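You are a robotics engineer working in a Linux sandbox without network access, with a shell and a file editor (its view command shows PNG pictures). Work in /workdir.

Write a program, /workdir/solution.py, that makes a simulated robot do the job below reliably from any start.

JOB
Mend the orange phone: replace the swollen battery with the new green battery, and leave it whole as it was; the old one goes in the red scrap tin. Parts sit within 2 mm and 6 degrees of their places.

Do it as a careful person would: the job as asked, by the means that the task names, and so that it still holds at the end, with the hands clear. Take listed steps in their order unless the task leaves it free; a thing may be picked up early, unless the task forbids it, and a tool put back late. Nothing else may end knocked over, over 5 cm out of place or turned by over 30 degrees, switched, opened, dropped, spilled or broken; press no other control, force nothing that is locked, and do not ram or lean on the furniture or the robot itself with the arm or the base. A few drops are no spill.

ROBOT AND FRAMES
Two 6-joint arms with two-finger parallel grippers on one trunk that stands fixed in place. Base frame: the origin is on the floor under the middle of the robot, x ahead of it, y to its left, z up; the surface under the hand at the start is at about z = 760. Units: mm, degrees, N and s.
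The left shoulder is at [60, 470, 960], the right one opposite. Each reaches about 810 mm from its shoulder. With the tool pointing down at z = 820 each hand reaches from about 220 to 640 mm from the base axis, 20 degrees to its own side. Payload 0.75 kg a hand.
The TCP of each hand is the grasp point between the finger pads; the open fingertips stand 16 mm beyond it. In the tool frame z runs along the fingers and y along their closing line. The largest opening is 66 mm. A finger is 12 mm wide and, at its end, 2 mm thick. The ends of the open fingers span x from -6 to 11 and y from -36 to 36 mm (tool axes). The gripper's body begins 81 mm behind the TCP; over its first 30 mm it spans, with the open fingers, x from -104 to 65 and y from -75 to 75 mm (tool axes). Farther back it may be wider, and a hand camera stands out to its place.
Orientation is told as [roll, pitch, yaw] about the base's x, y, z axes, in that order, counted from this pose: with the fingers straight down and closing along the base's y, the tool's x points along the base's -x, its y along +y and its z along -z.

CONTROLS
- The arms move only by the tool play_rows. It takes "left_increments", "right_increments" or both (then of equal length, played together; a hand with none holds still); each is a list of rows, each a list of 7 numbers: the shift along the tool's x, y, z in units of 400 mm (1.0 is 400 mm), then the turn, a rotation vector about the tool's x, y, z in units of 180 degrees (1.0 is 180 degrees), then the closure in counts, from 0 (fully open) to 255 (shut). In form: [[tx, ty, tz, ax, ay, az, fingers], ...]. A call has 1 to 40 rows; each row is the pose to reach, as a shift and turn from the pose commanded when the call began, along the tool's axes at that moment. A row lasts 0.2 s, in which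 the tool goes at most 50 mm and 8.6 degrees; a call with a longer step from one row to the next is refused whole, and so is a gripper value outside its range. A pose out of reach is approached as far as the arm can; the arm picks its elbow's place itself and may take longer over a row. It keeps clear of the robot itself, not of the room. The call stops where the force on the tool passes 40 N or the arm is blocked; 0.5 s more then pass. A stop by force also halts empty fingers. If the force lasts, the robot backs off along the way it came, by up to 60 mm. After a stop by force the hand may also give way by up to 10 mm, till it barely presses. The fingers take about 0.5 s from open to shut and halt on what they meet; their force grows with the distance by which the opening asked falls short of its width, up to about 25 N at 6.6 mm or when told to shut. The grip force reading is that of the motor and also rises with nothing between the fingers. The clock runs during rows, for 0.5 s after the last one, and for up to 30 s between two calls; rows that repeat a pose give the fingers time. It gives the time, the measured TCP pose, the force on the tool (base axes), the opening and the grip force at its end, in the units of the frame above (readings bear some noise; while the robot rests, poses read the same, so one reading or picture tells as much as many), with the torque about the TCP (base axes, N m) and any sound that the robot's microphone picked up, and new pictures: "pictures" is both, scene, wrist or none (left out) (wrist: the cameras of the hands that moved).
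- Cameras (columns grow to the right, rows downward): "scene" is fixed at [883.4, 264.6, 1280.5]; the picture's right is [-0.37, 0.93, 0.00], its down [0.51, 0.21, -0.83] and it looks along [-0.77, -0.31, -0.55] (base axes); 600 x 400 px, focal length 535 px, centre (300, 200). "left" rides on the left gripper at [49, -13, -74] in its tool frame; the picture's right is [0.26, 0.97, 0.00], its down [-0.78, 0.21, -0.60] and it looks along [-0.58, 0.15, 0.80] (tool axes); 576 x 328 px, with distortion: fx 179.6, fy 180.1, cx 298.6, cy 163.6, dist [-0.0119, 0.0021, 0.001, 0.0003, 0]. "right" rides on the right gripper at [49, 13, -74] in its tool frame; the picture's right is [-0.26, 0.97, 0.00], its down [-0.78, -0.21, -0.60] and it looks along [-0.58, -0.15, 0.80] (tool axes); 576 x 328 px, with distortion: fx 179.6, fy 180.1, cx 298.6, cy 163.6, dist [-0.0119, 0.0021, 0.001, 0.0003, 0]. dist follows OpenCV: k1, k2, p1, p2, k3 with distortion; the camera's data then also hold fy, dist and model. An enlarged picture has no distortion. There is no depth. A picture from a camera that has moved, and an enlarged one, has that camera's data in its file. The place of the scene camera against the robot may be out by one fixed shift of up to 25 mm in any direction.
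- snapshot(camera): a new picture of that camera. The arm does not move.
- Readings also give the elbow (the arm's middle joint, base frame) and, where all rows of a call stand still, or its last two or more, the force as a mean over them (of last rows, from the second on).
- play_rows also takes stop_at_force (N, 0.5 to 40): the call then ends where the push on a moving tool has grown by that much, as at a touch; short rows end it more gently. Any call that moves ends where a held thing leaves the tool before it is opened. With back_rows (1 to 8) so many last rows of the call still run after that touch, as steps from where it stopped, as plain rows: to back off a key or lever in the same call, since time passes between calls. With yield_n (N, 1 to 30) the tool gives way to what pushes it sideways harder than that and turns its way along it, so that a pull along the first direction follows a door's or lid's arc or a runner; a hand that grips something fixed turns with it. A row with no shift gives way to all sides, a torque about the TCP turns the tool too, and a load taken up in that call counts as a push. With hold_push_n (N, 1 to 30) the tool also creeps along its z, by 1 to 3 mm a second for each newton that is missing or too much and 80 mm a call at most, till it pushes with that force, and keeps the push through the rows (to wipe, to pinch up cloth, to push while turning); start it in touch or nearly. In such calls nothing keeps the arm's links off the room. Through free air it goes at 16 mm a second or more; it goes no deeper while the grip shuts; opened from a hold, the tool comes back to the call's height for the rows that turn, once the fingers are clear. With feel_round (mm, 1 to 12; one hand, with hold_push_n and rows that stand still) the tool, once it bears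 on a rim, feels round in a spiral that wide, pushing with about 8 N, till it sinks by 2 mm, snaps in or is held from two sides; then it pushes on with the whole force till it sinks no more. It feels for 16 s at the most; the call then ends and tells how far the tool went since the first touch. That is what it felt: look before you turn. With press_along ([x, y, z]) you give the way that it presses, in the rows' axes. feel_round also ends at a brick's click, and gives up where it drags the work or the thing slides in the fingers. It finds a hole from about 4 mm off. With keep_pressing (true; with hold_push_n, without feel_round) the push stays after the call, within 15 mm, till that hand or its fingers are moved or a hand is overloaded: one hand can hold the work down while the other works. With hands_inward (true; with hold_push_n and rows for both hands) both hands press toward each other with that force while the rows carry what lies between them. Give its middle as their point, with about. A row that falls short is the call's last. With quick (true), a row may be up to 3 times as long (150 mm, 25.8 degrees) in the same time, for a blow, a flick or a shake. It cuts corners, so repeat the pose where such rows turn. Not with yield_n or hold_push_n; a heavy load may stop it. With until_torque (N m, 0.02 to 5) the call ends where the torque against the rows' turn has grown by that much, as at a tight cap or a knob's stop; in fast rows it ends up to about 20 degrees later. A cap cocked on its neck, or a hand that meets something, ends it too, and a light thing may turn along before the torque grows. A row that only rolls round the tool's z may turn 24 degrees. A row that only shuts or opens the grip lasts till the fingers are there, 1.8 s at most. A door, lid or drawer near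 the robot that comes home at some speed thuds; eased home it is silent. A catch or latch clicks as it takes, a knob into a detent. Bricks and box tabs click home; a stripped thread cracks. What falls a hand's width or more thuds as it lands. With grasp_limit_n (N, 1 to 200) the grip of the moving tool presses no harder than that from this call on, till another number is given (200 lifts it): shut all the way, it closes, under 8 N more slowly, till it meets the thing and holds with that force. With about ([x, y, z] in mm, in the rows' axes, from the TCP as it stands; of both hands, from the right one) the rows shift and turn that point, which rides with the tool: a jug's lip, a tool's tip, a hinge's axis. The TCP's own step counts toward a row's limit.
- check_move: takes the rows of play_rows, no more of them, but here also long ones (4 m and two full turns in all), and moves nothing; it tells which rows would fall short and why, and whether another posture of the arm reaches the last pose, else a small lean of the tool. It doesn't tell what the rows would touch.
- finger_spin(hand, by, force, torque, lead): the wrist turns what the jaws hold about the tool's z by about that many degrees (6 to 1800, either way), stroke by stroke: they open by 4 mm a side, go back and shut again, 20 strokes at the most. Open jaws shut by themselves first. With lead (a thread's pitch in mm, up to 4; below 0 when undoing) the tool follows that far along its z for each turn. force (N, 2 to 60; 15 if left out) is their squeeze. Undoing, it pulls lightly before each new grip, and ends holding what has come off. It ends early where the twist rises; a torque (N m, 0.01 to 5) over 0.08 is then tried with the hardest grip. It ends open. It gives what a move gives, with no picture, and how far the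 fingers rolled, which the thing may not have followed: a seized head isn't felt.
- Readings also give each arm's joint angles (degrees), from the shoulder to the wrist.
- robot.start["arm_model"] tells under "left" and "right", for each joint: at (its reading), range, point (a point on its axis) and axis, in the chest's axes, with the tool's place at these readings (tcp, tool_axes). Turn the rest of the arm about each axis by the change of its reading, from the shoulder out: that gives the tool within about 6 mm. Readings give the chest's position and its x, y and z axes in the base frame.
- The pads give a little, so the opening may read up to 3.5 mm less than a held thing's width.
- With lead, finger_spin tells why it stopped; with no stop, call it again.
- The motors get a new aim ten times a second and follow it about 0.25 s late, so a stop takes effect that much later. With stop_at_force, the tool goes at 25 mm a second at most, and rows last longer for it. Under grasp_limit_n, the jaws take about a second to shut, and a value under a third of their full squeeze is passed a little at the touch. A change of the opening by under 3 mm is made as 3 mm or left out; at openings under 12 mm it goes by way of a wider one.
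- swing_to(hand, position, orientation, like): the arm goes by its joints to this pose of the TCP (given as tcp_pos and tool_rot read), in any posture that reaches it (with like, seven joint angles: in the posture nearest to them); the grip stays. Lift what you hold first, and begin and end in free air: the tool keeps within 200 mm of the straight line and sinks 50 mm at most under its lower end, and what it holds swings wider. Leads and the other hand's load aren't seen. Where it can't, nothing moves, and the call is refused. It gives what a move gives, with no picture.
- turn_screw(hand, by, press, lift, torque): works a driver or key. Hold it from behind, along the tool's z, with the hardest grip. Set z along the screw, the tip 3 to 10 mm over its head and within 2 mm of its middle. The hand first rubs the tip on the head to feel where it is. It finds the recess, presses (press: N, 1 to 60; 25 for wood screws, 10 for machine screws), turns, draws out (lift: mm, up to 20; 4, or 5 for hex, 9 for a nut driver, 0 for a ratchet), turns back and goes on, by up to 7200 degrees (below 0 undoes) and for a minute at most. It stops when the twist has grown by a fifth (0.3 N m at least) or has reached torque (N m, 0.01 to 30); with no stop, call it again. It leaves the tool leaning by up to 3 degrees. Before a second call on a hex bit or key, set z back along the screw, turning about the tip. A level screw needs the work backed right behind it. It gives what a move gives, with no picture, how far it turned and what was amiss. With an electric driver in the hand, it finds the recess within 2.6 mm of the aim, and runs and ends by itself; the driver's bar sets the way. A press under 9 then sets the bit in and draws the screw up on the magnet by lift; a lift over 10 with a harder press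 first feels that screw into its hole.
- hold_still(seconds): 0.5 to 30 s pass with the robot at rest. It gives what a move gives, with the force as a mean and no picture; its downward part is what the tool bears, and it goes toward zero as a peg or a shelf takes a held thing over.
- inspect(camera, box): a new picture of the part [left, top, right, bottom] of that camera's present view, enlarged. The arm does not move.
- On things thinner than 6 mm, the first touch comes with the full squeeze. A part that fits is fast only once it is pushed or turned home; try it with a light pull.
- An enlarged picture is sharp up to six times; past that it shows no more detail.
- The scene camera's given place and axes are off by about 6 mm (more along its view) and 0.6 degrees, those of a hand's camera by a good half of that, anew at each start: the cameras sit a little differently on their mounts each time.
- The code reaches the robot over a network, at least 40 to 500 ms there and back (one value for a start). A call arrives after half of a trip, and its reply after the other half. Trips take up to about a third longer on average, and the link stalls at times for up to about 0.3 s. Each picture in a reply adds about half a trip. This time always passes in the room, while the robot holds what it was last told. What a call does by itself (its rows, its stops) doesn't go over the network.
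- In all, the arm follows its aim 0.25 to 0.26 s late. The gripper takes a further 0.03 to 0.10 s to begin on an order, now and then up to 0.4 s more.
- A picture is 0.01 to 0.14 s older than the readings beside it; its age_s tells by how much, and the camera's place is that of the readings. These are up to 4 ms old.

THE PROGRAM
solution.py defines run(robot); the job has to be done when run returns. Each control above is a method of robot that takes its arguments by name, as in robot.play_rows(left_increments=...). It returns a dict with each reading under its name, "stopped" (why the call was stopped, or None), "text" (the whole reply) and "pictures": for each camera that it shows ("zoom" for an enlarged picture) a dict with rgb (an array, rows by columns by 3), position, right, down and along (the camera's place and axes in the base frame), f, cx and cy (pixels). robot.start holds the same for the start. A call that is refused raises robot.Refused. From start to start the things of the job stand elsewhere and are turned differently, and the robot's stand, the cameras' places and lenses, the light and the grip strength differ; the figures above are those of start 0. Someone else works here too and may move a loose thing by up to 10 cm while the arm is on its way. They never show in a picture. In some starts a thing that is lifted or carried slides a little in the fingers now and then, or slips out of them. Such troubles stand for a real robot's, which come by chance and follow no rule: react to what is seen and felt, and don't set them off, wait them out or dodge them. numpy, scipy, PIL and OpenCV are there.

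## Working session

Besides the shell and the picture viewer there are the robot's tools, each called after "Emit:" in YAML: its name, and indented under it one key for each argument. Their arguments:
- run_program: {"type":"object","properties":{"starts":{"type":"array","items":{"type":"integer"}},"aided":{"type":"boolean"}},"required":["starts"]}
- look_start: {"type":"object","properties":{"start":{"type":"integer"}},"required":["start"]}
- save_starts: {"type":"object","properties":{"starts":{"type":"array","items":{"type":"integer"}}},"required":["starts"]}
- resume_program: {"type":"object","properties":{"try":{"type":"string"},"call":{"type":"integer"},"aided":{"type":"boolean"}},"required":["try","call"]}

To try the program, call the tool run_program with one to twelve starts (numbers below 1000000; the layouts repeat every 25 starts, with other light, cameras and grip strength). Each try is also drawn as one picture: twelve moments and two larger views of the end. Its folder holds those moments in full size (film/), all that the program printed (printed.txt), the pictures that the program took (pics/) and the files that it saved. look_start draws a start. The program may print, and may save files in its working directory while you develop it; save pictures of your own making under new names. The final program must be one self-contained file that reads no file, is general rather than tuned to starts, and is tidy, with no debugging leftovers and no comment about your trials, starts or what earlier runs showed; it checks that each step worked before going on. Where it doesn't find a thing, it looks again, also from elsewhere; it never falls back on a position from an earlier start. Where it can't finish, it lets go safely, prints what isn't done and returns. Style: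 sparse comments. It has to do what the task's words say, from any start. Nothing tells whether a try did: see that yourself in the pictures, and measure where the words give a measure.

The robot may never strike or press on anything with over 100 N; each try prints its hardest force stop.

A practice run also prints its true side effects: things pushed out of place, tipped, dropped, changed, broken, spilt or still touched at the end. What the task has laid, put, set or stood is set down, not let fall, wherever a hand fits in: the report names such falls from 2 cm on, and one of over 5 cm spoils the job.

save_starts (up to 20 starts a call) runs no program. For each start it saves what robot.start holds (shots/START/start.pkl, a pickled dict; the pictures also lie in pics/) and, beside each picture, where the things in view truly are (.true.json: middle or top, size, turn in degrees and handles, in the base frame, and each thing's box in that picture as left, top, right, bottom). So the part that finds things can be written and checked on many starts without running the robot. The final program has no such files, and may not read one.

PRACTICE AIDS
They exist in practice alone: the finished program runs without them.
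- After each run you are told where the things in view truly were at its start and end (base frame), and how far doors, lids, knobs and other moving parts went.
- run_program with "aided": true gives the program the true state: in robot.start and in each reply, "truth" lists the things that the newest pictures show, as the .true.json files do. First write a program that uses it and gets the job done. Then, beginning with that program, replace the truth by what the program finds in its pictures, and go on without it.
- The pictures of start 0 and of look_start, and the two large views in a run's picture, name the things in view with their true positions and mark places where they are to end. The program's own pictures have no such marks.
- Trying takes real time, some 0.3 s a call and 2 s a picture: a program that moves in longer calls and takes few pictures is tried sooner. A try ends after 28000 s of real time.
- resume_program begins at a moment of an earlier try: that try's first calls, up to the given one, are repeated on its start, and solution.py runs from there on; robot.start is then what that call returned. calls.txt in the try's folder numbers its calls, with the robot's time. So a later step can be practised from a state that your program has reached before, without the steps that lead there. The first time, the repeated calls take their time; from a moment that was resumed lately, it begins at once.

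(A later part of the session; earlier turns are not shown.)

```bash
cd /workdir && cat src/geo.py src/see.py
```

```text
"""Replaces the swollen battery of the orange phone.

Lengths are in mm and angles in degrees. A thing's frame lies at the middle of its underside,
x toward the lens or the contacts; the door's frame is the phone's, raised to the deck.
"""
import contextlib
import math

import cv2
import numpy as np
from scipy.spatial.transform import Rotation


class Trouble(Exception):
    pass


def frame(R=np.eye(3), p=(0, 0, 0)):
    T = np.eye(4)
    T[:3, :3], T[:3, 3] = R, p
    return T


def pose(x=0, y=0, z=0, roll=0, pitch=0, yaw=0):
    return frame(Rotation.from_euler('xyz', (roll, pitch, yaw), degrees=True).as_matrix(), (x, y, z))


def inv(T):
    return frame(T[:3, :3].T, -T[:3, :3].T @ T[:3, 3])


def apply(T, P):
    return np.asarray(P, float) @ T[:3, :3].T + T[:3, 3]


def delta(x):
    return frame(Rotation.from_rotvec(x[3:], degrees=True).as_matrix(), x[:3])


def undelta(T):
    return np.r_[T[:3, 3], Rotation.from_matrix(T[:3, :3]).as_rotvec(degrees=True)]


def error(A, B):
    """Shift and turn from B to A, in the axes that both are given in."""
    return np.r_[A[:3, 3] - B[:3, 3], Rotation.from_matrix(A[:3, :3] @ B[:3, :3].T).as_rotvec(degrees=True)]


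def upright(axes):
    U, _, V = np.linalg.svd(np.array(axes, float).T)
    return U @ V


def heading(T):
    return np.degrees(np.arctan2(T[1, 0], T[0, 0]))


def lean_of(T):
    return np.degrees(np.arccos(np.clip(T[2, 2], -1, 1)))


def level(T):
    return pose(*T[:3, 3], yaw=heading(T))


def raised(T, dz):
    return frame(p=(0, 0, dz)) @ T


def moved(A, B, by=22, turn=15):
    return np.linalg.norm((A - B)[:2, 3]) > by or abs((heading(A) - heading(B) + 180) % 360 - 180) > turn


def lattice(*axes):
    return np.stack(np.meshgrid(*axes, indexing='ij'), -1).reshape(-1, len(axes)).astype(float)


BENCH = 760
DOWN = frame(np.diag([-1.0, 1.0, -1.0]))
TIP = frame(p=(4.5, 0, 16))


def tips(x=0, y=0, z=0, pitch=0, yaw=0):
    """A pose of the fingertips; a positive pitch leans the hand away from its camera."""
    return pose(x, y, z, 0, pitch, yaw) @ DOWN


ORANGE, RED, GREEN, GREY, DARK = range(5)
CELL = 2.0


def rise(x, low, high):
    return np.clip((x - low) / (high - low), 0, 1)


def sample(image, uv, outside=None):
    flat = uv.reshape(len(uv), -1, 2).astype(np.float32)
    border = dict(borderMode=cv2.BORDER_REPLICATE) if outside is None else dict(borderValue=outside)
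    return cv2.remap(image, flat, None, cv2.INTER_LINEAR, **border).reshape(uv.shape[:-1] + image.shape[2:])


class Picture:
    """For each colour, a picture holds how likely a pixel has it and a shade that falls at its edges."""

    def __init__(s, data):
        s.data = data
        s.rgb = data['rgb'].astype(np.float32)
        s.place = frame(upright([data['right'], data['down'], data['along']]), data['position'])
        s.hidden = np.zeros(s.rgb.shape[:2], np.float32)
        r, g, b = cv2.split(cv2.GaussianBlur(s.rgb, (0, 0), 0.8))
        total = r + g + b + 30
        redness, yellowness = (r - g) / total, (g - b) / total
        warm = rise(redness - 0.45 * yellowness, 0.055, 0.085)
        hue = rise(yellowness / np.maximum(redness, 0.01), 0.2, 0.35)
        light = total / total[total > total.mean()].mean()
        lit, bright = rise(light, 0.25, 0.4), rise(light, 0.35, 0.65)
        s.likely = [warm * hue * lit, warm * (1 - hue), rise(-redness, 0.01, 0.04) * lit,
                    bright * rise(np.abs(redness) + yellowness, 0.11, 0.07), 1 - bright]
        around = cv2.GaussianBlur(total, (0, 0), 4) + 30
        shade = 6 * (r - g) / around
        s.paleness = np.log((b + 15) / (np.maximum(r, g) + 15))
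        s.shades = [shade, shade - 3 * (g - b) / around, -shade, 10 * (b - 0.55 * r) / around, -np.sqrt(total / 100)]

    def pixels(s, P):
        d = s.data
        C = apply(inv(s.place), P)
        x, y = (C[..., i] / np.maximum(C[..., 2], 1) for i in (0, 1))
        if 'dist' in d:
            k1, k2, p1, p2, k3 = d['dist']
            r = np.minimum(x * x + y * y, 5)
            x, y = x * k + 2 * p1 * x * y + p2 * (r + 2 * x * x), y * k + p1 * (r + 2 * y * y) + 2 * p2 * x * y
        return np.stack([d['cx'] - 0.5 + d['f'] * x, d['cy'] - 0.5 + d.get('fy', d['f']) * y], -1)

    def hide(s, P):
        """Marks what lies behind the convex body with these corners."""
        hull = cv2.convexHull(np.clip(s.pixels(P), -5000, 5000).astype(np.int32))
        cv2.fillConvexPoly(s.hidden, hull, 1)

    def shows(s, uv):
        return sample(s.hidden, uv, outside=1) < 0.01


def outline(u0, u1, half, r0=0.0, r1=0.0, step=1.5):
    """Points and outward normals round a rectangle with corner radii r0 at u0 and r1 at u1."""
    out = []
    for u, r, s in ((u0, r0, -1), (u1, r1, 1)):
        out += [(u, v, s, 0) for v in np.arange(-half + r + step / 2, half - r, step)]
        for t in (-1, 1):
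            for a in np.arange(step / 2, r * np.pi / 2, step) / max(r, 1e-6):
                nu, nv = s * np.cos(a), t * np.sin(a)
                out.append((u - s * r + r * nu, t * (half - r) + r * nv, nu, nv))
    for t in (-1, 1):
        out += [(u, t * half, 0, t) for u in np.arange(u0 + r0 + step / 2, u1 - r1, step)]
    return np.array(out, float)


def walls(points, low, high, colour):
    """Edges of an upright wall: its foot where it faces the camera, its top where it doesn't."""
    u = points[:, 0]
    return np.c_[points, low + 0 * u, high + 0 * u, colour + 0 * u]


def prism(*parts):
    E = np.vstack(parts)

    def edges(eye):
        near = ((eye[:2] - E[:, :2]) * E[:, 2:4]).sum(1) > 0
        N = np.c_[E[:, 2:4], np.zeros(len(E))]
        return np.c_[E[:, :2], np.where(near, E[:, 4], E[:, 5])], N, np.cross(N, (0, 0, 1.0)), E[:, 6].astype(int)
    return edges


def finger_edges(opening):
    P, N, D = [], [], []
    for s in (-1, 1):
        y = s * opening / 2
        for start, along, normal in (((5, y, 0), (-10, 0, 0), (0, 0, 1)),
                                     ((-5, y, 0), (-3.7, s * 0.95, -12), (-1, 0, 0.3)),
                                     ((5, y + s * 1.7, 0), (2.44, s * 5.2, -12), (0, s, 0.65))):
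            P.append(start + np.linspace(0.12, 0.88, 16)[:, None] * along)
            N.append(np.tile(normal, (16, 1)))
            D.append(np.tile(along, (16, 1)) / 12)
    return lambda eye: (np.vstack(P), np.vstack(N).astype(float), np.vstack(D), np.full(96, DARK))


def finger_corners(opening, side, depths=(0, 75)):
    return np.array([(x, side * (opening / 2 + y), 0.5 - d) for d in depths
                     for x in (-5.5 - 0.31 * d, 5.5 + 0.2 * d) for y in (0.08 * d - 0.5, 2.2 + 0.43 * d)])


def area(u0, u1, half, weight):
    P = lattice(np.arange(u0 + 0.5, u1), np.arange(0.5 - half, half))
    return np.c_[P, np.full(len(P), weight / len(P))]


def ring(u0, u1, half, weight):
    P = np.vstack([outline(u0 - d, u1 + d, half + d, step=1)[:, :2] for d in range(3, 10)])
    return np.c_[P, np.full(len(P), -weight / len(P))]


def patch(u0, u1, half, weight=1.0):
    """Weighted points that favour a colour inside a rectangle and its absence round it."""
    return np.vstack([area(u0, u1, half, weight), ring(u0, u1, half, weight)])


def between(u, low, high):
    return (u > low) & (u < high)


class Kind:
    """A thing's box, patches of colour and edges; if it looks the same turned about a middle, a spot may tell."""

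    def __init__(s, u0, u1, half, top, patches=None, edges=None, middle=None, spot=None, face=None):
        s.low, s.high = np.array([u0, -half, 0.0]), np.array([u1, half, top])
        s.top, s.width = top, 2 * half
        s.corners = lattice(*zip(s.low - 0.7, s.high + 0.7))
        s.sole = lattice(np.linspace(u0, u1, 9), np.linspace(-half, half, 5), (0,))
        s.patches, s.edges, s.middle, s.spot, s.face = patches, edges, middle, spot, face or top


def kinds():
    whole = outline(-56, 56, 24, 9, 9)
    cap, door = outline(26.3, 56, 24, 0, 9), outline(-56, 25.8, 24, 9, 0)
    lens = walls(outline(39.4, 48.6, 4.6, 4.6, 4.6) * (1, 1, -1, -1), 14.1, 14.1, ORANGE)
    body = whole[whole[:, 0] < 24]
    label = outline(-26.5, 22.4, 17)
    sticker = walls(outline(-23.25, -14.85, 12.15) * (1, 1, -1, -1), 5.2, 5.2, GREEN)

    def skirt(points, top):
        return np.where(between(points[:, 0], -42, -18), top, top - 5)

    def battery(colour, spot, *marks):
        edges = prism(walls(label, np.where(label[:, 2] > 0, 5.2, 0), 5.2, colour), *marks)
        return Kind(-26.5, 26.5, 17, 5.2, {colour: patch(-26.5, 22.4, 17, 1.25)}, edges, -2, spot)

    return (
        Kind(-56, 56, 24, 14, {ORANGE: patch(-56, 56, 24)},
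             prism(walls(whole, np.where(whole[:, 0] > 26, 6.5, skirt(whole, 14)), 14, ORANGE), lens), 0, (41, 47, 3)),
        Kind(-56, 56, 24, 14, {ORANGE: patch(26, 56, 24, 0.6), DARK: np.vstack([area(-54, -38, 22, 0.4), ring(-56, 56, 24, 0.4)])},
             prism(walls(cap, np.where(cap[:, 2] < 0, 14, 6.5), 14, ORANGE), lens,
                   walls(body, 0, np.where(between(body[:, 0], -27, 7), 6.5, 9), DARK)), face=12),
        Kind(-56, 25.8, 24, 5, {ORANGE: patch(-56, 25.8, 24)}, prism(walls(door, skirt(door, 5), 5, ORANGE)), -15, (-48, -42, 6)),
        battery(GREEN, (-23, -16, 10), sticker), battery(GREY, None),
        Kind(-55, 55, 45, 22, {RED: patch(-55, 55, 45)}, prism(walls(outline(-54.2, 54.2, 44.2, 7.5, 7.5, 2), 5, 22, RED)), 0, face=18),
        Kind(-40, 40, 30, 16))


SHUT, OPEN, DOOR, NEW, OLD, TIN, REST = kinds()


def search(pic, kind, near, reach):
    """Level poses whose patches suit the picture, with their scores: the best by another pose, then the best in reach."""
    span = np.arange(-reach - 80, reach + 80.1, CELL)
    P = near[:3, 3] + lattice(span, span, (kind.face,)).reshape(len(span), -1, 3)
    uv = pic.pixels(P)
    shown = pic.shows(uv)
    maps = {c: np.where(shown, sample(pic.likely[c], uv), 0.3).astype(np.float32) for c in kind.patches}
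    away = np.hypot(*np.meshgrid(span, span))
    close, far = [], []
    for turn in range(-180, 180, 5) if kind.middle is None else range(-90, 90, 5):
        yaw = heading(near) + turn
        score = np.where(away > reach, -9, -away / 4000)
        for colour, points in kind.patches.items():
            kernel = np.zeros((91, 91), np.float32)
            cells = np.round(points[:, :2] @ pose(yaw=yaw)[:2, :2].T / CELL + 45).astype(int)
            np.add.at(kernel, tuple(cells.T), points[:, 2])
            score += cv2.filter2D(maps[colour], -1, kernel)
        for found, part in [(far, score)] + [(close, np.where(away < 16, score, -9))] * (abs(turn) <= 10):
            found.append((part.max(), pose(*P.reshape(-1, 3)[part.argmax(), :2], near[2, 3], yaw=yaw)))
    best = [max(close, key=lambda f: f[0])]
    for score, T in sorted(far, key=lambda f: -f[0]):
        if len(best) < 5 and all(score > other or moved(T, kept, 15, 25) for other, kept in best):
            best.append((score, T))
    return best


def facing(pic, T, kind, like):
    """The pose or the same end for end: whichever has the pale spot in its place, else the one more like another."""
    def evidence(A):
        def paleness(points):
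            return sample(pic.paleness, pic.pixels(apply(A, np.c_[points[:, :2], np.full(len(points), kind.top)]))).mean()

        likeness = 0.015 * A[:3, 0] @ like[:3, 0]
        if kind.spot is None:
            return likeness
        return likeness + paleness(area(*kind.spot, 1)) - paleness(outline(*np.add(kind.spot, (-3, 3, 3))))

    return T if kind.middle is None else max(T, T @ pose(2 * kind.middle, yaw=180), key=evidence)


def normals(pic, T, P, N, D):
    uv = pic.pixels(apply(T, P))
    t = pic.pixels(apply(T, P + 0.05 * D)) - uv
    n = np.c_[t[:, 1], -t[:, 0]] / (np.linalg.norm(t, axis=1)[:, None] + 1e-9)
    return uv, n * np.sign(((pic.pixels(apply(T, P + 0.05 * N)) - uv) * n).sum(1))[:, None]


def shades_at(pic, colour, uv, blur=0):
    out = np.zeros(uv.shape[:-1])
    for c in np.unique(colour):
        shade = cv2.GaussianBlur(pic.shades[c], (0, 0), blur) if blur else pic.shades[c]
        out[colour == c] = sample(shade, uv[colour == c])
    return out


def best_shift(pic, T, edges, shifts, gap):
    """The pose shifted so that the strongest steps of colour fall on its edges."""
    P, N, D, colour = edges(apply(inv(T), pic.place[:3, 3]))
    n = gap * normals(pic, T, P, N, D)[1][:, None]
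    uv = pic.pixels(apply(T, P[:, None] + shifts))
    step = shades_at(pic, colour, uv - n, gap / 2) - shades_at(pic, colour, uv + n, gap / 2)
    return T @ frame(p=shifts[(np.clip(step, -0.7, 0.7) * pic.shows(uv - n) * pic.shows(uv + n)).sum(0).argmax()])


def halfway(pic, uv, n):
    """How far along n the colour is half way from one side's to the other's."""
    offset = np.zeros(len(uv))
    for _ in range(2):
        c = sample(pic.rgb, uv[:, None] + (offset[:, None] + np.arange(-3, 3.1, 0.5))[..., None] * n[:, None])
        inner, outer = c[:, :2].mean(1), c[:, -2:].mean(1)
        share = np.einsum('ijk,ik->ij', c[:, 2:-2] - outer[:, None], inner - outer) / (((inner - outer) ** 2).sum(1)[:, None] + 1)
        offset = np.clip(offset + (np.clip(share, -0.2, 1.2).mean(1) - 0.5) * 4.5, -2, 2)
    return offset


def fit(pic, T, edges, radii, sigma):
    """Draws a thing's edges onto those of the picture. Gives the pose and the share of edges found."""
    prior = T
    for radius in radii:
        P, N, D, colour = edges(apply(inv(T), pic.place[:3, 3]))
        uv, n = normals(pic, T, P, N, D)
        shown = pic.shows(uv + 2 * n) & pic.shows(uv - 2 * n)
        if shown.sum() < 30:
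            return T, 0.0
        s = np.arange(-radius - 1, radius + 1.01, 0.5)
        line = uv[:, None] + s[None, :, None] * n[:, None]
        profile, clear = shades_at(pic, colour, line), pic.shows(line)
        step = (profile[:, :-4] - profile[:, 4:]) * clear[:, :-4] * clear[:, 4:]
        k = np.clip(step.argmax(1), 1, step.shape[1] - 2)
        a, b, c = (step[np.arange(len(k)), k + j] for j in (-1, 0, 1))
        ok = shown & (b >= a) & (b >= c) & (b > 0.07)
        target = (uv * n).sum(1) + s[k + 2] + halfway(pic, uv + s[k + 2, None] * n, n)
        for turn in range(5):
            at = (pic.pixels(apply(T, P)) * n).sum(1)
            J = np.stack([(pic.pixels(apply(T @ delta(e * 0.01), P)) * n).sum(1) - at for e in np.eye(6)], 1) / 0.01
            scale = max(0.5, radius / (2 + 2 * turn))
            w = ok * np.clip(b / 0.25, 0, 1) / (1 + ((target - at) / scale) ** 2) ** 2
            hold = np.diag((4 * scale / np.asarray(sigma, float)) ** 2)
            T = T @ delta(np.linalg.solve(J.T @ (J * w[:, None]) + hold, J.T @ (w * (target - at)) + hold @ undelta(inv(T) @ prior)))
    pic.last = dict(uv=uv, ok=ok, shown=shown, res=target - at, P=P, b=b)  #DEV
    return T, (ok & (np.abs(target - at) < 1.5)).sum() / shown.sum()


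def track(pic, T, kind, turns):
    """Fits a thing that lies within a centimetre and about these angles of a pose."""
    sigma, span = (50, 50, 50, *turns), np.arange(-10, 10.1)
    best = fit(pic, T, kind.edges, (10, 6, 3, 2), sigma)
    if best[1] < 0.9:
        shifted = fit(pic, best_shift(pic, T, kind.edges, lattice(span, span, (0,)), 4), kind.edges, (8, 5, 3, 2), sigma)
        best = max(best, shifted, key=lambda result: result[1])
        fit(pic, best[0], kind.edges, (2,), sigma)  #DEV
    return best


def find(pic, kind, near, reach, tilt=3):
    """The pose of a thing that lies within reach of another pose, or None."""
    found, sigma = [], (20, 20, 10, tilt, tilt, 10)
    for score, T in search(pic, kind, near, reach):
        if score > 0.25:
            T = facing(pic, fit(pic, T, kind.edges, (6, 4, 3), sigma)[0], kind, near)
            T, share = fit(pic, T, kind.edges, (4, 3), sigma)
            if share > 0.4 and score + share > 1.1:
                found.append((score + share, T))
                found[-1] += (score, share)  #DEV
    pic.found = np.round([f[2:] for f in sorted(found, key=lambda f: -f[0])], 2).tolist()  #DEV
    if found: fit(pic, max(found, key=lambda f: f[0])[1], kind.edges, (3,), sigma)  #DEV
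    return max(found, key=lambda f: f[0])[1] if found else None
```

```bash
cd /workdir && cat src/arm.py src/bench.py
```

```text
SAG = np.array([0, 0.5, 0.1, 0, 0, 0])
BAND = np.array([0.15, 1.0, 0.4, 0.15, 0.15, 0.12])
NEGLIGIBLE = np.array([0.04, 0.04, 0.08, 0.15, 0.12, 0.25])
STIFFNESS = np.array([1.3, 4.5, 3.7, 0.9, 2.6, 0.15])
SPARE = np.array([10, 4, 5, 10, 5, 12])
WIDE = 66
TOUCH = 6
BULGES = np.array([(-108, -15, -97), (-108, 15, -97), (50, 0, -75), (0, -55, -50), (0, 55, -50)])
STAND_FRONT, STAND_TOP = 215, 820


class Chain:
    """Kinematics of one arm's six joints, out to the fingertips."""

    def __init__(s, start, side):
        m = start['arm_model'][side]
        s.used = use = np.linalg.norm(m['axis'], axis=1) > 0.5
        s.at, s.range = np.array(m['at'])[use], np.array(m['range'])[use]
        s.point = np.array(m['point'])[use] + start['chest position']
        s.axis = np.array(m['axis'])[use]
        s.axis /= np.linalg.norm(s.axis, axis=1)[:, None]
        s.tip = frame(upright(m['tool_axes']), np.add(m['tcp'], start['chest position'])) @ TIP
        middle = s.point[4] + s.axis[4] * ((s.point[5] - s.point[4]) @ s.axis[4])
        s.wrist = apply(inv(s.tip), middle)
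        s.links = np.linalg.norm([s.point[2] - s.point[1], middle - s.point[2]], axis=1)
        s.zeros = s.posture(s.tip)
        s.signs = np.sign((s.posture(s.fk(s.at + 2)) - s.zeros + 180) % 360 - 180)

    def forward(s, q):
        T, axes, points = np.eye(4), [], []
        turns = Rotation.from_rotvec(s.axis * (q - s.at)[:, None], degrees=True).as_matrix()
        for a, p, R in zip(s.axis, s.point, turns):
            axes.append(T[:3, :3] @ a)
            points.append(apply(T, p))
            T = T @ frame(R, p - R @ p)
        T, axes = T @ s.tip, np.array(axes)
        return T, np.vstack([np.cross(axes, T[:3, 3] - points).T * np.pi / 180, axes.T]), points

    def fk(s, q):
        return s.forward(q)[0]

    def posture(s, T):
        """The joint angles in closed form, but for their zeros and signs; None out of reach."""
        x, y, h = T[:3, :3] @ s.wrist + T[:3, 3] - s.point[1]
        upper, fore = s.links
        chord = math.hypot(x, y, h)
        if not 150 < chord < upper + fore - 1:
            return None
        azimuth, slope = math.atan2(y, x), math.acos(h / chord)
        shoulder = slope - math.acos((upper ** 2 + chord ** 2 - fore ** 2) / (2 * upper * chord))
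        elbow = slope + math.acos((fore ** 2 + chord ** 2 - upper ** 2) / (2 * fore * chord))
        c, n, C, N = math.cos(azimuth), math.sin(azimuth), math.cos(elbow), math.sin(elbow)
        R = np.array([[c * C, n * C, -N], [-n, c, 0], [c * N, n * N, C]]) @ T[:3, :3]
        return np.degrees([azimuth, shoulder, elbow - shoulder, math.atan2(R[1, 2], R[0, 2]),
                           math.acos(min(R[2, 2], 1)), math.atan2(R[2, 1], -R[2, 0])])

    def guess(s, T):
        angles = s.posture(T)
        return None if angles is None else (s.at + s.signs * (angles - s.zeros) + 180) % 360 - 180

    def strain(s, poses):
        """Near zero for easy poses, above one near a limit of the arm, low over the stand or with much turning."""
        cost, twists = 0, []
        for T in poses:
            q, P = s.guess(T), apply(T, BULGES)
            headroom = P[P[:, 0] < STAND_FRONT, 2].min(initial=np.inf) - STAND_TOP
            if not s.within(q, SPARE) or abs(q[3]) > 85 or q[4] < 14 or headroom < 15:
                return np.inf
            cost += max(1 - (s.range[1, 1] - q[1] - SPARE[1]) / 18, 0) ** 2 + 0.5 * (q[5] / 150) ** 8 + (q[3] / 70) ** 4
            cost += 3 * (headroom < 48)
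            twists.append(q[5] - q[0])
        return cost + (np.ptp(twists) / 170) ** 4

    def ik(s, T, q=None):
        q = s.guess(T) if q is None else q
        if q is None:
            return None
        for _ in range(40):
            A, J, _ = s.forward(q)
            e = error(T, A)
            if np.abs(e).max() < 0.003:
                return q
            step = np.linalg.solve(J.T @ J + 1e-4 * np.eye(6), J.T @ e)
            q = q + step * min(1, 20 / np.abs(step).max())
        return None

    def within(s, q, margin):
        return q is not None and np.all((q > s.range[:, 0] + margin) & (q < s.range[:, 1] - margin))


class Rig:
    """Both hands; `catches` counts the latches heard to take, less those heard to let go."""

    def __init__(s, robot):
        s.robot, s.catches = robot, 0
        s.hands = [Hand(s, side) for side in ('left', 'right')]

    def call(s, control, **arguments):
        reply = getattr(s.robot, control)(**arguments)
        heard = ' '.join(line for line in reply['text'].split('\n') if line.startswith('heard'))
        s.catches += heard.count('snap') - heard.count('pop')
        if heard and control != 'play_rows': note('HEARD in', control, heard)  #DEV
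        return reply

    def play(s, paths, hold=0, **options):
        """Plays a list of commanded poses for each hand given."""
        count = max(map(len, paths.values())) + hold
        for first in range(0, count, 40):
            part = {h: (p + p[-1:] * count)[first:min(first + 40, count)] for h, p in paths.items()}
            reply = s.call('play_rows', **{h.side + '_increments': h.rows(p) for h, p in part.items()}, **options)
            lost = bool(reply['stopped']) or 'out of reach' in reply['text']
            for h in s.hands:
                reset = bool(reply['stopped']) or (lost and h in part)
                h.update(reply, None if reset else part[h][-1] if h in part else h.command)
            log(s, part, reply)  #DEV
            if lost:
                raise Trouble(reply['stopped'] or 'a pose was out of reach')


class Hand:
    """T is the fingertips' pose: the motors' reading, put right in lean and height by what the camera saw."""

    def __init__(s, rig, side):
        s.rig, s.side = rig, side
        start = rig.robot.start
        s.chain = Chain(start, side)
        s.asked, s.skew, s.lift = WIDE, np.eye(3), 0
        s.update(start, None)
        s.view = Picture(start['pictures'][side])
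        s.mount = inv(s.T) @ s.view.place

    @property
    def T(s):
        return frame(s.skew @ s.reading[:3, :3], s.reading[:3, 3] + (0, 0, s.lift))

    def raw(s, T):
        return frame(s.skew.T @ T[:3, :3], T[:3, 3] - (0, 0, s.lift))

    def true_up(s, T):
        """Takes the measure from a thing seen flat on the bench, and gives its pose anew."""
        seen = inv(s.T) @ T
        s.skew = level(T)[:3, :3] @ T[:3, :3].T @ s.skew
        s.lift += BENCH - (s.T @ seen)[2, 3]
        return s.T @ seen

    def strain(s, *poses):
        return s.chain.strain([s.raw(T) for T in poses])

    def update(s, reply, command):
        def read(name):
            return reply[f'{s.side}_{name}']
        s.reading = pose(*read('tcp_pos'), *read('tool_rot')) @ DOWN @ TIP
        s.force = np.array(reply.get(s.side + '_mean force', read('ft_force')), float)
        s.opening = read('opening')
        angles = np.array(read('joint angles'))[s.chain.used]
        q = s.chain.ik(s.reading, angles)
        q = angles if q is None else q
        aim = None if command is None else s.chain.ik(command, q)
        if aim is None:
            aim, s.slack = q, np.clip(SAG, -BAND, BAND)
        else:
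            s.slack = np.clip(s.slack + aim - s.aim - (q - s.q), -BAND, BAND)
        s.q, s.aim, s.command = q, aim, s.reading if command is None else command

    def rows(s, path):
        start = TIP @ inv(s.command)
        fingers = int(round(255 * (1 - s.asked / WIDE)))
        steps = [undelta(start @ T @ inv(TIP)) for T in path]
        return [[*map(float, x[:3] / 400), *map(float, x[3:] / 180), fingers] for x in steps]

    def ramp(s, aim, speed=8):
        """Commands that lead gently from the present joint aims to these."""
        x = undelta(inv(s.command) @ s.chain.fk(aim))
        n = int(max(np.linalg.norm(x[:3]) / speed, np.linalg.norm(x[3:]) / 4)) + 1
        return [s.chain.fk(s.aim + (aim - s.aim) * k / n) for k in range(1, n + 1)]

    def travel(s, *goals, speed=25):
        """Goes along straight lines, leading each joint by the lag that its friction causes."""
        q, T, slack, path = s.q, s.reading, s.slack, []
        surplus = s.aim - (q + slack - SAG)
        for goal in map(s.raw, goals):
            end = s.chain.ik(goal)
            if not s.chain.within(end, 1.5):
                raise Trouble(f'the {s.side} hand cannot reach there')
            n = int(max(np.linalg.norm(goal[:3, 3] - T[:3, 3]) / speed, np.abs(end - q).max() / 5, 2)) + 1
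            last = q
            for t in np.arange(1, n + 1) / n:
                guess = q + (end - q) * t
                here = s.chain.ik(frame(s.chain.fk(guess)[:3, :3], T[:3, 3] + (goal - T)[:3, 3] * t), guess)
                here = here if s.chain.within(here, 1.5) else guess
                slack = np.clip(slack + 3 * (here - last), -BAND, BAND)
                surplus, last = surplus * 0.5, here
                path.append(s.chain.fk(here + slack - SAG + surplus))
            q, T = end, goal
        s.rig.play({s: smoothed(s.command, path)}, hold=1)

    def nudge(s, goal, gain=0.75):
        """One correction toward a goal. Tells whether the tips bear on something that keeps them from sinking."""
        height, end = s.T[2, 3], s.chain.ik(s.raw(goal), s.q)
        if not s.chain.within(end, 1):
            raise Trouble(f'the {s.side} hand cannot reach there')
        e = end - s.q
        step = np.where(np.abs(e) > NEGLIGIBLE, e * gain + (np.sign(e) * BAND - s.slack) * 0.7, 0)
        s.rig.play({s: s.ramp(s.aim + step, 15)})
        return s.force[2] > (TOUCH if s.T[2, 3] > max(height - 0.4, goal[2, 3]) else 2 * TOUCH)

    def settle(s, goal, tolerance):
        """Corrects until the tips are within these bounds along, across and above the goal."""
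        axes = level(goal @ DOWN)[:3, :3]
        for _ in range(12):
            e = error(s.T, goal)
            if np.all(np.abs(e[:3] @ axes) < tolerance) and np.abs(e[3:]).max() < 1.2 or s.nudge(goal):
                break
        note(s.side, 'settled', _, error(s.T, goal)[:3] @ axes, e[3:], 'F', s.force)  #DEV

    def lower(s, goal, step=1.5):
        """Sinks toward the goal in short steps until it bears on something."""
        for _ in range(30):
            above = s.T[2, 3] - goal[2, 3]
            if above < 0.3 or s.nudge(raised(goal, max(above - step / 0.75, 0))):
                break
        note(s.side, 'lowered', _, error(s.T, goal), 'F', s.force)  #DEV

    def load(s, force):
        """Adds this upward force to what the tips exert, by bending the joints' aims."""
        s.rig.play({s: s.ramp(s.aim + s.chain.forward(s.q)[1][2] * force * 0.18 / np.pi / STIFFNESS, 4)}, hold=3)

    def relax(s):
        s.rig.play({s: s.ramp(s.q - SAG, 6)}, hold=1)

    def jaws(s, opening):
        s.asked = opening
        s.rig.play({s: [s.command]}, hold=5 if opening == 0 else 3)

    def grips(s, kind):
        return abs(s.opening + 0.5 - kind.width) < 3

    def picture(s, around=None, margin=10):
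        """The camera's whole view, or the part round these points enlarged."""
        s.view.place = s.T @ s.mount
        if around is None:
            data = s.rig.call('snapshot', camera=s.side)['pictures'][s.side]
        else:
            full = np.array(s.view.rgb.shape[1::-1])
            uv = np.clip(s.view.pixels(around), 0, full)
            lo, hi = uv.min(0) - margin, uv.max(0) + margin
            size = full * np.clip(((hi - lo) / full).max(), 1 / 6, 1)
            lo = np.clip((lo + hi - size) / 2, 0, full - size)
            data = s.rig.call('inspect', camera=s.side, box=[int(x) for x in (*lo, *(lo + size))])['pictures']['zoom']
        return s.masked(Picture(data), s.T)

    def masked(s, pic, T):
        pic.place, pic.hidden[:] = T @ s.mount, 0
        for side in (-1, 1):
            pic.hide(apply(T, finger_corners(s.opening, side)))
        return pic

    def would_see(s, T, P, body):
        """Which points would show with the tips at this pose and a body in the way."""
        s.masked(s.view, T).hide(body)
        return s.view.shows(s.view.pixels(P))

    def calibrate(s):
        """Finds where the camera really sits from its view of the open fingers."""
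        shape = finger_edges(s.opening)
        pic = s.picture(apply(s.T, shape(None)[0]), 22)
        pic.hidden[:] = 0
        span = np.arange(-12, 12.1, 1.5)
        T = best_shift(pic, s.T, shape, lattice(span, span, span), 5)
        T, share = fit(pic, T, shape, (8, 4, 3, 2), (50, 50, 50, 2, 2, 2))
        note(s.side, 'calibration', undelta(inv(s.T) @ T), share)  #DEV
        if share > 0.7:
            s.mount = inv(T) @ pic.place
        return share > 0.7


def smoothed(start, path):
    """The path with poses put in where a step would be too long for one row."""
    out = []
    for T in path:
        x = undelta(inv(start) @ T)
        n = int(max(np.linalg.norm(x[:3]) / 40, np.linalg.norm(x[3:]) / 8)) + 1
        out += [start @ delta(x * k / n) for k in range(1, n + 1)]
        start = T
    return out



class Thing:
    """A thing where it was last seen; `place` is its pose in the hand or the phone that has it, if any."""

    def __init__(s, name, kind, z=BENCH, grips=(), seat=None, pull=None):
        s.name, s.kind, s.grips, s.seat, s.pull = name, kind, list(grips), seat, pull
        s.within, s.place, s.misses = None, pose(420, 60, z), 1

    @property
    def T(s):
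        return s.place if s.within is None else s.within.T @ s.place

    @T.setter
    def T(s, T):
        s.place = T if s.within is None else inv(s.within.T) @ T

    def pass_to(s, within):
        T, s.within = s.T, within
        s.T = T

    def clamped(s):
        """The pose with its sides flat between the jaws that hold it."""
        G = inv(s.place) @ DOWN
        return s.within.T @ inv(tips(G[0, 3], 0, G[2, 3], -math.degrees(math.asin(G[2, 0])), 180 * (G[0, 0] < 0)))

    def box(s):
        return apply(s.T, s.kind.corners)

    def gap(s, P):
        """The distance of points from the thing's box, below zero inside it."""
        local = apply(inv(level(s.T)), P)
        out = np.maximum(s.kind.low - local, local - s.kind.high)
        out[..., 2] = local[..., 2] - s.kind.top
        return np.linalg.norm(np.maximum(out, 0), axis=-1) + np.minimum(out.max(-1), 0)

    def tried(s, grip):
        s.grips = [(cost + 0.4 * (other is grip), other) for cost, other in s.grips]

    def covers(s, T):
        return s.gap(np.r_[T[:2, 3], BENCH]) < 0


def cast(eye, P, z):
    """Where points appear at this height, seen from the eye."""
    return eye + (P - eye) * (z - eye[2]) / (P[..., 2:] - eye[2])


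def square(n):
    return np.ones((n, n), np.uint8)


class Bench:
    """A map of how far each place on the bench is from its edge and from clutter."""
    XS, YS = np.arange(150, 700, CELL), np.arange(-450, 520, CELL)

    def __init__(s, pic, things):
        P = lattice(s.XS, s.YS, (BENCH,)).reshape(len(s.XS), -1, 3)
        rgb = cv2.medianBlur(sample(pic.rgb, pic.pixels(P), outside=0), 5)
        total = rgb.sum(-1) + 30
        covered = np.zeros(total.shape, np.uint8)
        for thing in things:
            cells = s.cells(cast(pic.place[:3, 3], thing.box(), BENCH))
            cv2.fillConvexPoly(covered, cv2.convexHull(cells.astype(np.int32)), 1)
        beside = (cv2.dilate(covered, square(31)) > 0) & (total > 60)
        covered = cv2.dilate(covered, square(17)) > 0
        beside &= ~covered
        hue, light = (rgb[..., 0] - rgb[..., 1]) / total, total / np.median(total[beside])
        even = cv2.morphologyEx(light, cv2.MORPH_GRADIENT, square(5)) < 0.2
        bare = even & (light > 0.68) & (np.abs(hue - np.median(hue[beside])) < 0.05)
        labels = cv2.connectedComponents(cv2.morphologyEx((bare | covered).astype(np.uint8), cv2.MORPH_OPEN, square(9)))[1]
        bare = labels == np.bincount(labels[covered]).argmax()
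        holes = cv2.connectedComponents((~bare).astype(np.uint8))[1]
        bare |= ~np.isin(holes, holes[cv2.erode((~bare).astype(np.uint8), square(8)) > 0])
        hull = np.zeros(total.shape, np.uint8)
        cv2.fillConvexPoly(hull, cv2.convexHull(np.argwhere(bare & ~covered)[:, ::-1].astype(np.int32)), 1)
        s.room = cv2.distanceTransform(np.pad(hull * bare, 1), cv2.DIST_L2, 5)[1:-1, 1:-1] * CELL
        s.ends = s.YS[np.flatnonzero(hull.any(0))[[0, -1]]]
        s.shift = np.zeros(3)

    def cells(s, P):
        return (P[..., 1::-1] - (s.YS[0], s.XS[0])) / CELL

    def margin(s, P):
        return sample(s.room, s.cells(P - s.shift), outside=0)
```

```bash
cd /workdir && cat src/plan.py src/dev.py
```

```text
HOLD = tips(30, 0, 3.5, 32)
BAY = pose(-10, 0, 6.5)
CARRY = BENCH + 36
PLAY = 11


def grips(places, height, pitches, yaws, reverse=0.3):
    """Poses of the fingertips on a thing, each with a cost that grows along the lists."""
    return [(0.5 * i + 0.1 * j + reverse * k, tips(u, 0, height + 5 * abs(math.sin(math.radians(p))), p, yaw))
            for i, u in enumerate(places) for j, p in enumerate(pitches) for k, yaw in enumerate(yaws)]


def crowding(gap, least, ample):
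    return np.where(gap < least, np.inf, 3 * rise(gap, ample, least) ** 2)


def cheapest(options, what):
    best = min(options, key=lambda option: option[0], default=(np.inf,))
    if best[0] == np.inf:
        raise Trouble('found no ' + what)
    return best


class Site:
    """The things on the bench, and the choice of places, hands and grips for them."""

    def __init__(s, hands):
        s.hands, s.bench = hands, None
        on_battery = grips((0,), 1.6, (10, 0, 20, -10, 30, -20), (0, 180))
        s.phone = Thing('phone', SHUT, grips=grips((0, 14), 2.5, (0, 10, -10, 20, 30, -20), (0, 180)))
        s.door = Thing('door', DOOR, grips=grips((-8,), 0.7, (10, 20, 0, 30, -10), (180, 0), 2),
                       seat=pose(z=9), pull=tips(-8, 0, 1.2, 21, 180))
        s.old = Thing('swollen battery', OLD, grips=on_battery, seat=BAY, pull=tips(-2, 0, 1.8, 18, 180))
        s.new = Thing('new battery', NEW, BENCH + REST.top, on_battery, BAY, s.old.pull)
        s.tin, s.rest = Thing('tin', TIN), Thing('battery rest', REST)
        s.things = [s.phone, s.new, s.tin, s.door, s.old, s.rest]
        for part in (s.door, s.old):
            s.assign(part, s.phone, part.seat)

    def assign(s, thing, within, place):
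        thing.within, thing.place, thing.misses = within, place, 0
        s.phone.kind = SHUT if s.door.within is s.phone else OPEN

    def lying(s, but=None):
        return [thing for thing in s.things if thing.within is None and thing is not but]

    def held(s, hand):
        return next((thing for thing in s.things if thing.within is hand), None)

    def clear(s, thing):
        sole = apply(level(thing.T), thing.kind.sole) * (1, 1, 0) + (0, 0, BENCH)
        return all(other.gap(sole).min() > 8 for other in s.lying(but=thing))

    def scrapped(s):
        note('scrapped', s.tin.gap(s.old.box() * (1, 1, 0)).max(), (s.old.T - s.tin.T)[2, 3])  #DEV
        return s.tin.gap(s.old.box() * (1, 1, 0)).max() < -2 and (s.old.T - s.tin.T)[2, 3] < 9

    def places(s, thing, headings, centre=(400, 20), span=(140, 300)):
        """Level poses on the bench that are free for a thing, each with a cost for being cramped."""
        middles = lattice(*(c + np.arange(-r, r + 1, 10) for c, r in zip(centre, span)), (BENCH,))
        found = []
        for yaw in headings:
            R = pose(yaw=yaw)[:3, :3]
            P = middles[:, None] + thing.kind.sole @ R.T
            cost = crowding(s.bench.margin(P).min(1), 12, 50)
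            for other in s.lying(but=thing):
                cost += crowding(other.gap(P).min(1), 10, 45)
            found += [(c, frame(R, p)) for c, p in zip(cost, middles) if c < np.inf]
        return found

    def hindrance(s, thing, T, grip):
        """The cost of other things being near the open fingers."""
        fingers = [finger_corners(thing.kind.width + PLAY, side, (0, 8, 16, 24, 32)) for side in (-1, 1)]
        P = apply(T @ grip, np.vstack(fingers))
        return sum(3 * rise(other.gap(P).min(), 12, 0) ** 2 for other in s.lying(but=thing) if not other.covers(T))

    def route(s, thing, start, goals):
        """The best way to bring a thing to one of the goals: its cost, the hand, the grip and the goal."""
        best = np.inf, None, None, None
        ways = [(cost + hand.strain(start @ grip, goal @ grip), hand, grip, goal)
                for hand in s.hands for cost, grip in thing.grips for goal in goals]
        for cost, hand, grip, goal in sorted(ways, key=lambda way: way[0]):
            if cost >= best[0]:
                break
            cost += s.hindrance(thing, start, grip) + s.hindrance(thing, goal, grip)
            best = min(best, (cost, hand, grip, goal), key=lambda way: way[0])
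        return best

    def stopover(s, thing, goals):
        """A place to change hands or grips on the way to the goals."""
        places = sorted(s.places(thing, range(0, 360, 30), span=(140, 120)), key=lambda place: place[0] + place[1][0, 3] / 100)
        return cheapest(((cost + s.route(thing, thing.T, [T])[0] + s.route(thing, T, goals)[0], T) for cost, T in places[:600:3]),
                        f'way to carry the {thing.name}')[1]

    def roles(s, T):
        """The cost of opening the phone at this pose, the hand that holds it down and the hand that pulls."""
        return min(((holder.strain(T @ HOLD) + max(worker.strain(T @ part.seat @ part.pull) for part in (s.door, s.old)), holder, worker)
                    for holder, worker in (s.hands, s.hands[::-1])), key=lambda roles: roles[0])

    def in_tin(s):
        return [level(s.tin.T) @ pose(z=4, yaw=yaw) for yaw in range(0, 360, 30)]

    def workplace(s):
        """A pose of the phone that both hands reach well, near to the tin and the new battery."""
        def onward(T):
            worker, pull = s.roles(T)[2], s.old.pull
            to_tin = min(worker.strain(T @ BAY @ pull, goal @ pull) for goal in s.in_tin())
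            return min(to_tin, 3) + min(s.route(s.new, s.new.T, [T @ BAY])[0], 4) + min(s.route(s.phone, s.phone.T, [T])[0], 5)

        headings = [side + turn for side in (-90, 90) for turn in range(-40, 41, 10)]
        places = [(cost + s.roles(T)[0] + s.hindrance(s.phone, T, HOLD), T) for cost, T in s.places(s.phone, headings, (360, 0), (100, 100))
                  if s.roles(T)[0] < np.inf]
        places = sorted(places, key=lambda place: place[0])[:600:3]
        return cheapest(((cost + onward(T), T) for cost, T in places), 'place on the bench that both hands reach')[1]

    def aside(s, thing):
        """A free place near the hand for what it holds."""
        hand, T = thing.within, thing.T
        grip = inv(thing.place)
        places = s.places(thing, heading(T) + np.arange(-90, 91, 30))
        return cheapest(((cost + 2 * hand.strain(P @ grip) + np.linalg.norm((P - T)[:2, 3]) / 150 + (1 - P[:3, 0] @ T[:3, 0]) / 2, P)
                         for cost, P in places), f'free place for the {thing.name}')[1]

    def lookout(s, part):
        """Where to hold a part near its seat so that the hand sees most of the phone; after a miss, a new place."""
        hand, grip, seat = part.within, inv(part.place), s.phone.T @ part.seat
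        marks = np.vstack(list(OPEN.patches.values()))[::5]
        P = apply(raised(s.phone.T, OPEN.face), marks * (1, 1, 0))
        options = []
        for u, v in lattice(range(-45, 46, 15), range(-75, 76, 25)):
            T = pose(*seat[:2, 3], CARRY, yaw=heading(seat)) @ pose(u, v)
            unseen = np.average(~hand.would_see(T @ grip, P, apply(T, part.kind.corners)), weights=np.abs(marks[:, 2]))
            overhang = rise(s.bench.margin(apply(T, part.kind.sole)).min(), 25, 0)
            way = np.linalg.norm((T - part.T)[:2, 3])
            options.append((5 * (unseen + overhang) + hand.strain(T @ grip) + way / 300 + s.phone.misses * (way < 40), T))
        return cheapest(options, 'view of the phone')[1]

    def near(s, thing, home):
        """The free place nearest to where a thing lay."""
        places = s.places(thing, [heading(home)], home[:2, 3], (100, 100))
        return cheapest(((cost + np.linalg.norm((T - home)[:2, 3]) / 4, T) for cost, T in places), f'free place for the {thing.name}')[1]

    def parking(s, hand, eye):
        """A pose to the hand's own side in which the arm hides the work least from the scene camera."""
        targets = np.vstack([lattice((300, 400, 500), (-100, 0, 100), (BENCH,))] + [thing.T[:3, 3] for thing in s.lying()])
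        rays = (targets - eye) / np.linalg.norm(targets - eye, axis=1)[:, None]
        side = 1 if hand.side == 'left' else -1
        options = []
        for x, y, z in lattice((230, 300, 370, 440), (220, 280, 340), (960, 1060)):
            T = tips(x, side * y, z)
            if hand.strain(T) < np.inf:
                joints = np.vstack([hand.chain.forward(hand.chain.guess(T))[2], T[:3, 3]])
                links = np.linspace(joints[1:-1], joints[2:], 6).reshape(-1, 1, 3)
                hidden = rise(np.linalg.norm(np.cross(links - eye, rays), axis=-1).min(0), 130, 40).sum()
                outside = max(y + 70 - abs(s.bench.ends[int(side > 0)]), 0)
                options.append((hidden + outside / 10 + np.linalg.norm((x - 300, y - 280, z - 960)) / 200, T))
        return cheapest(options, 'place to park')[1]

import pickle, glob, os
np.set_printoptions(suppress=True, precision=1, linewidth=200)
MOVES = []
VERBOSE = [False]

import builtins
def print(*a, quiet=False):
    with open('log.txt', 'a') as f:
        builtins.print(*a, file=f)
    if not quiet and str(a[0]).startswith(('Trouble', 'Done', 'Not done')):
        builtins.print(*a)

def note(*a):
    print('  ', *[round(float(x), 2) if isinstance(x, float) else ' '.join(str(x).split()) for x in a])

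def rel(T):
    return np.r_[T[:3, 3], Rotation.from_matrix(T[:3, :3]).as_euler('xyz', degrees=True)]

def reltip(T):
    return rel(T @ DOWN)

def log(rig, part, reply):
    extra = [l for l in reply['text'].split('\n') if not l.startswith(('left_', 'right_', 'time_s', 'chest', 'stops so')) and 'joints allow' not in l]
    for h in part:
        MOVES.append((h.side, h.q.copy(), h.aim.copy(), h.force.copy(), len(part[h])))
        if VERBOSE[0] or extra:
            print(f"#{rig.robot.n} t{reply['time_s']} {h.side} at", h.T[:3, 3], 'lag', error(h.T, h.command)[:3], 'F', h.force, 'q', h.q, 'aim', h.aim - h.q, 'open', h.opening, extra or '')

SHORT = {'orange phone': 'phone', 'orange battery door': 'door', 'swollen battery': 'old', 'new green battery': 'new', 'red scrap tin': 'tin', 'battery rest': 'rest'}

class Counted:
    def __init__(s, robot, n=0):
        s._r, s.n, s.start, s.Refused = robot, n, robot.start, robot.Refused
        s.truth = {}
        s.keep(robot.start)
    def keep(s, r):
        s.t = r.get('time_s', getattr(s, 't', 0))
        for t in r.get('truth', []):
            if t['name'] in SHORT and 'centre' in t:
                s.truth[SHORT[t['name']]] = t
        s.seen = [SHORT[t['name']] for t in r.get('truth', []) if t['name'] in SHORT and 'centre' in t]
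    def __getattr__(s, k):
        f = getattr(s._r, k)
        def g(*a, **kw):
            s.n += 1
            r = f(*a, **kw)
            s.keep(r)
            return r
        return g
    def show(s, *names):
        print('   truth:', ' | '.join(f"{n} {[int(x) for x in t['centre']]} y{t['yaw'] + 90:.0f} t{t['tilt']}" for n, t in s.truth.items() if n in (names or ('phone', 'door', 'old', 'new'))))
    def true(s, name):
        t = s.truth[name]
        T = pose(*t['centre'][:2], t['foot_top_z'][0], yaw=t['yaw'] + 90)
        return T @ pose(15) if name == 'door' else T

class Saver(pickle.Pickler):
    def persistent_id(s, o):
        if isinstance(o, Kind):
            return next(k for k in 'SHUT OPEN DOOR NEW OLD TIN REST'.split() if globals()[k] is o)
        return 'robot' if isinstance(o, Counted) else None
    def reducer_override(s, o):
        if isinstance(o, Picture):
            return Picture, (o.data,), dict(place=o.place)
        if isinstance(o, type) and o.__name__ in globals() and globals()[o.__name__] is o and o.__module__ == Rig.__module__:
            return eval, (f'__import__("builtins").SOL["{o.__name__}"]',)
        return NotImplemented

def save(name, robot, state):
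    with open(name + '.pkl', 'wb') as f:
        pickle.dump((robot.n, robot.truth), f)
        Saver(f).dump(state)
    print('CHECKPOINT', name, robot.n)

def load(robot, run, name):
    builtins.SOL = globals()
    with open(sorted(glob.glob(f'/workdir/runs/{run}*'))[-1] + f'/{name}.pkl', 'rb') as f:
        n, truth = pickle.load(f)
        robot = Counted(robot, n)
        robot.truth = {**truth, **robot.truth}
        u = pickle.Unpickler(f)
        u.persistent_load = lambda k: robot if k == 'robot' else globals()[k]
        return robot, u.load()

def draw(pic, name, z=1.5):
    im = cv2.resize(pic.rgb[..., ::-1].astype(np.uint8), None, fx=z, fy=z, interpolation=cv2.INTER_CUBIC)
    L = getattr(pic, 'last', None)
    if L:
        for p, o, sh, r in zip(L['uv'], L['ok'], L['shown'], L['res']):
            c = (255, 0, 0) if not sh else (0, 255, 0) if o and abs(r) < 0.6 else (0, 255, 255) if o and abs(r) < 1.2 else (0, 0, 255)
            cv2.circle(im, tuple(int(x) for x in np.clip((p + 0.5) * z, -9999, 9999)), 1, c, -1)
    cv2.imwrite(name + '.jpg', im)



def seen(job, hand, pic, thing, T, share, what):
    n = job.robot.n
    key = {'swollen battery': 'old', 'new battery': 'new'}.get(thing.name, thing.name)
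    side = hand.side if hand else ''
    share = np.round(share, 2).tolist()
    if T is None:
        note(f'#{n}', side, what, key, 'NOT FOUND', share)
    elif hand:
        note(f'#{n}', side, what, key, 'at', rel(T), 'tip', reltip(inv(T) @ hand.T), share)
    elif moved(T, thing.T):
        note(f'#{n}', what, key, 'MOVED to', rel(T), 'from', rel(thing.T), share)
    if hand:
        draw(pic, f'fit{n:03d}_{key}_{what}', 1)
    kind = next(k for k in 'SHUT OPEN DOOR NEW OLD TIN REST'.split() if globals()[k] is thing.kind)
    with open('looks.pkl', 'ab') as f:
        pickle.dump(dict(n=n, side=side, what=what, kind=kind, place=pic.place, hidden=cv2.imencode('.png', pic.hidden.astype(np.uint8))[1],
                         expected=thing.T, T=T, share=share, truth={k: dict(v) for k, v in job.robot.truth.items()}, hand=hand and hand.T), f)

def troubled(job):
    print(f'   at call {job.robot.n}', [(h.side, h.T[:3, 3], h.opening, h.force) for h in job.hands])
    if job.robot.truth: job.robot.show()

def begin(job, name):
    print(f'== {name}  (call {job.robot.n}, t {job.robot.t})')
    if job.robot.truth: job.robot.show()
    save('step' + name.split()[0] + name.split()[-1], job.robot, job)
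```

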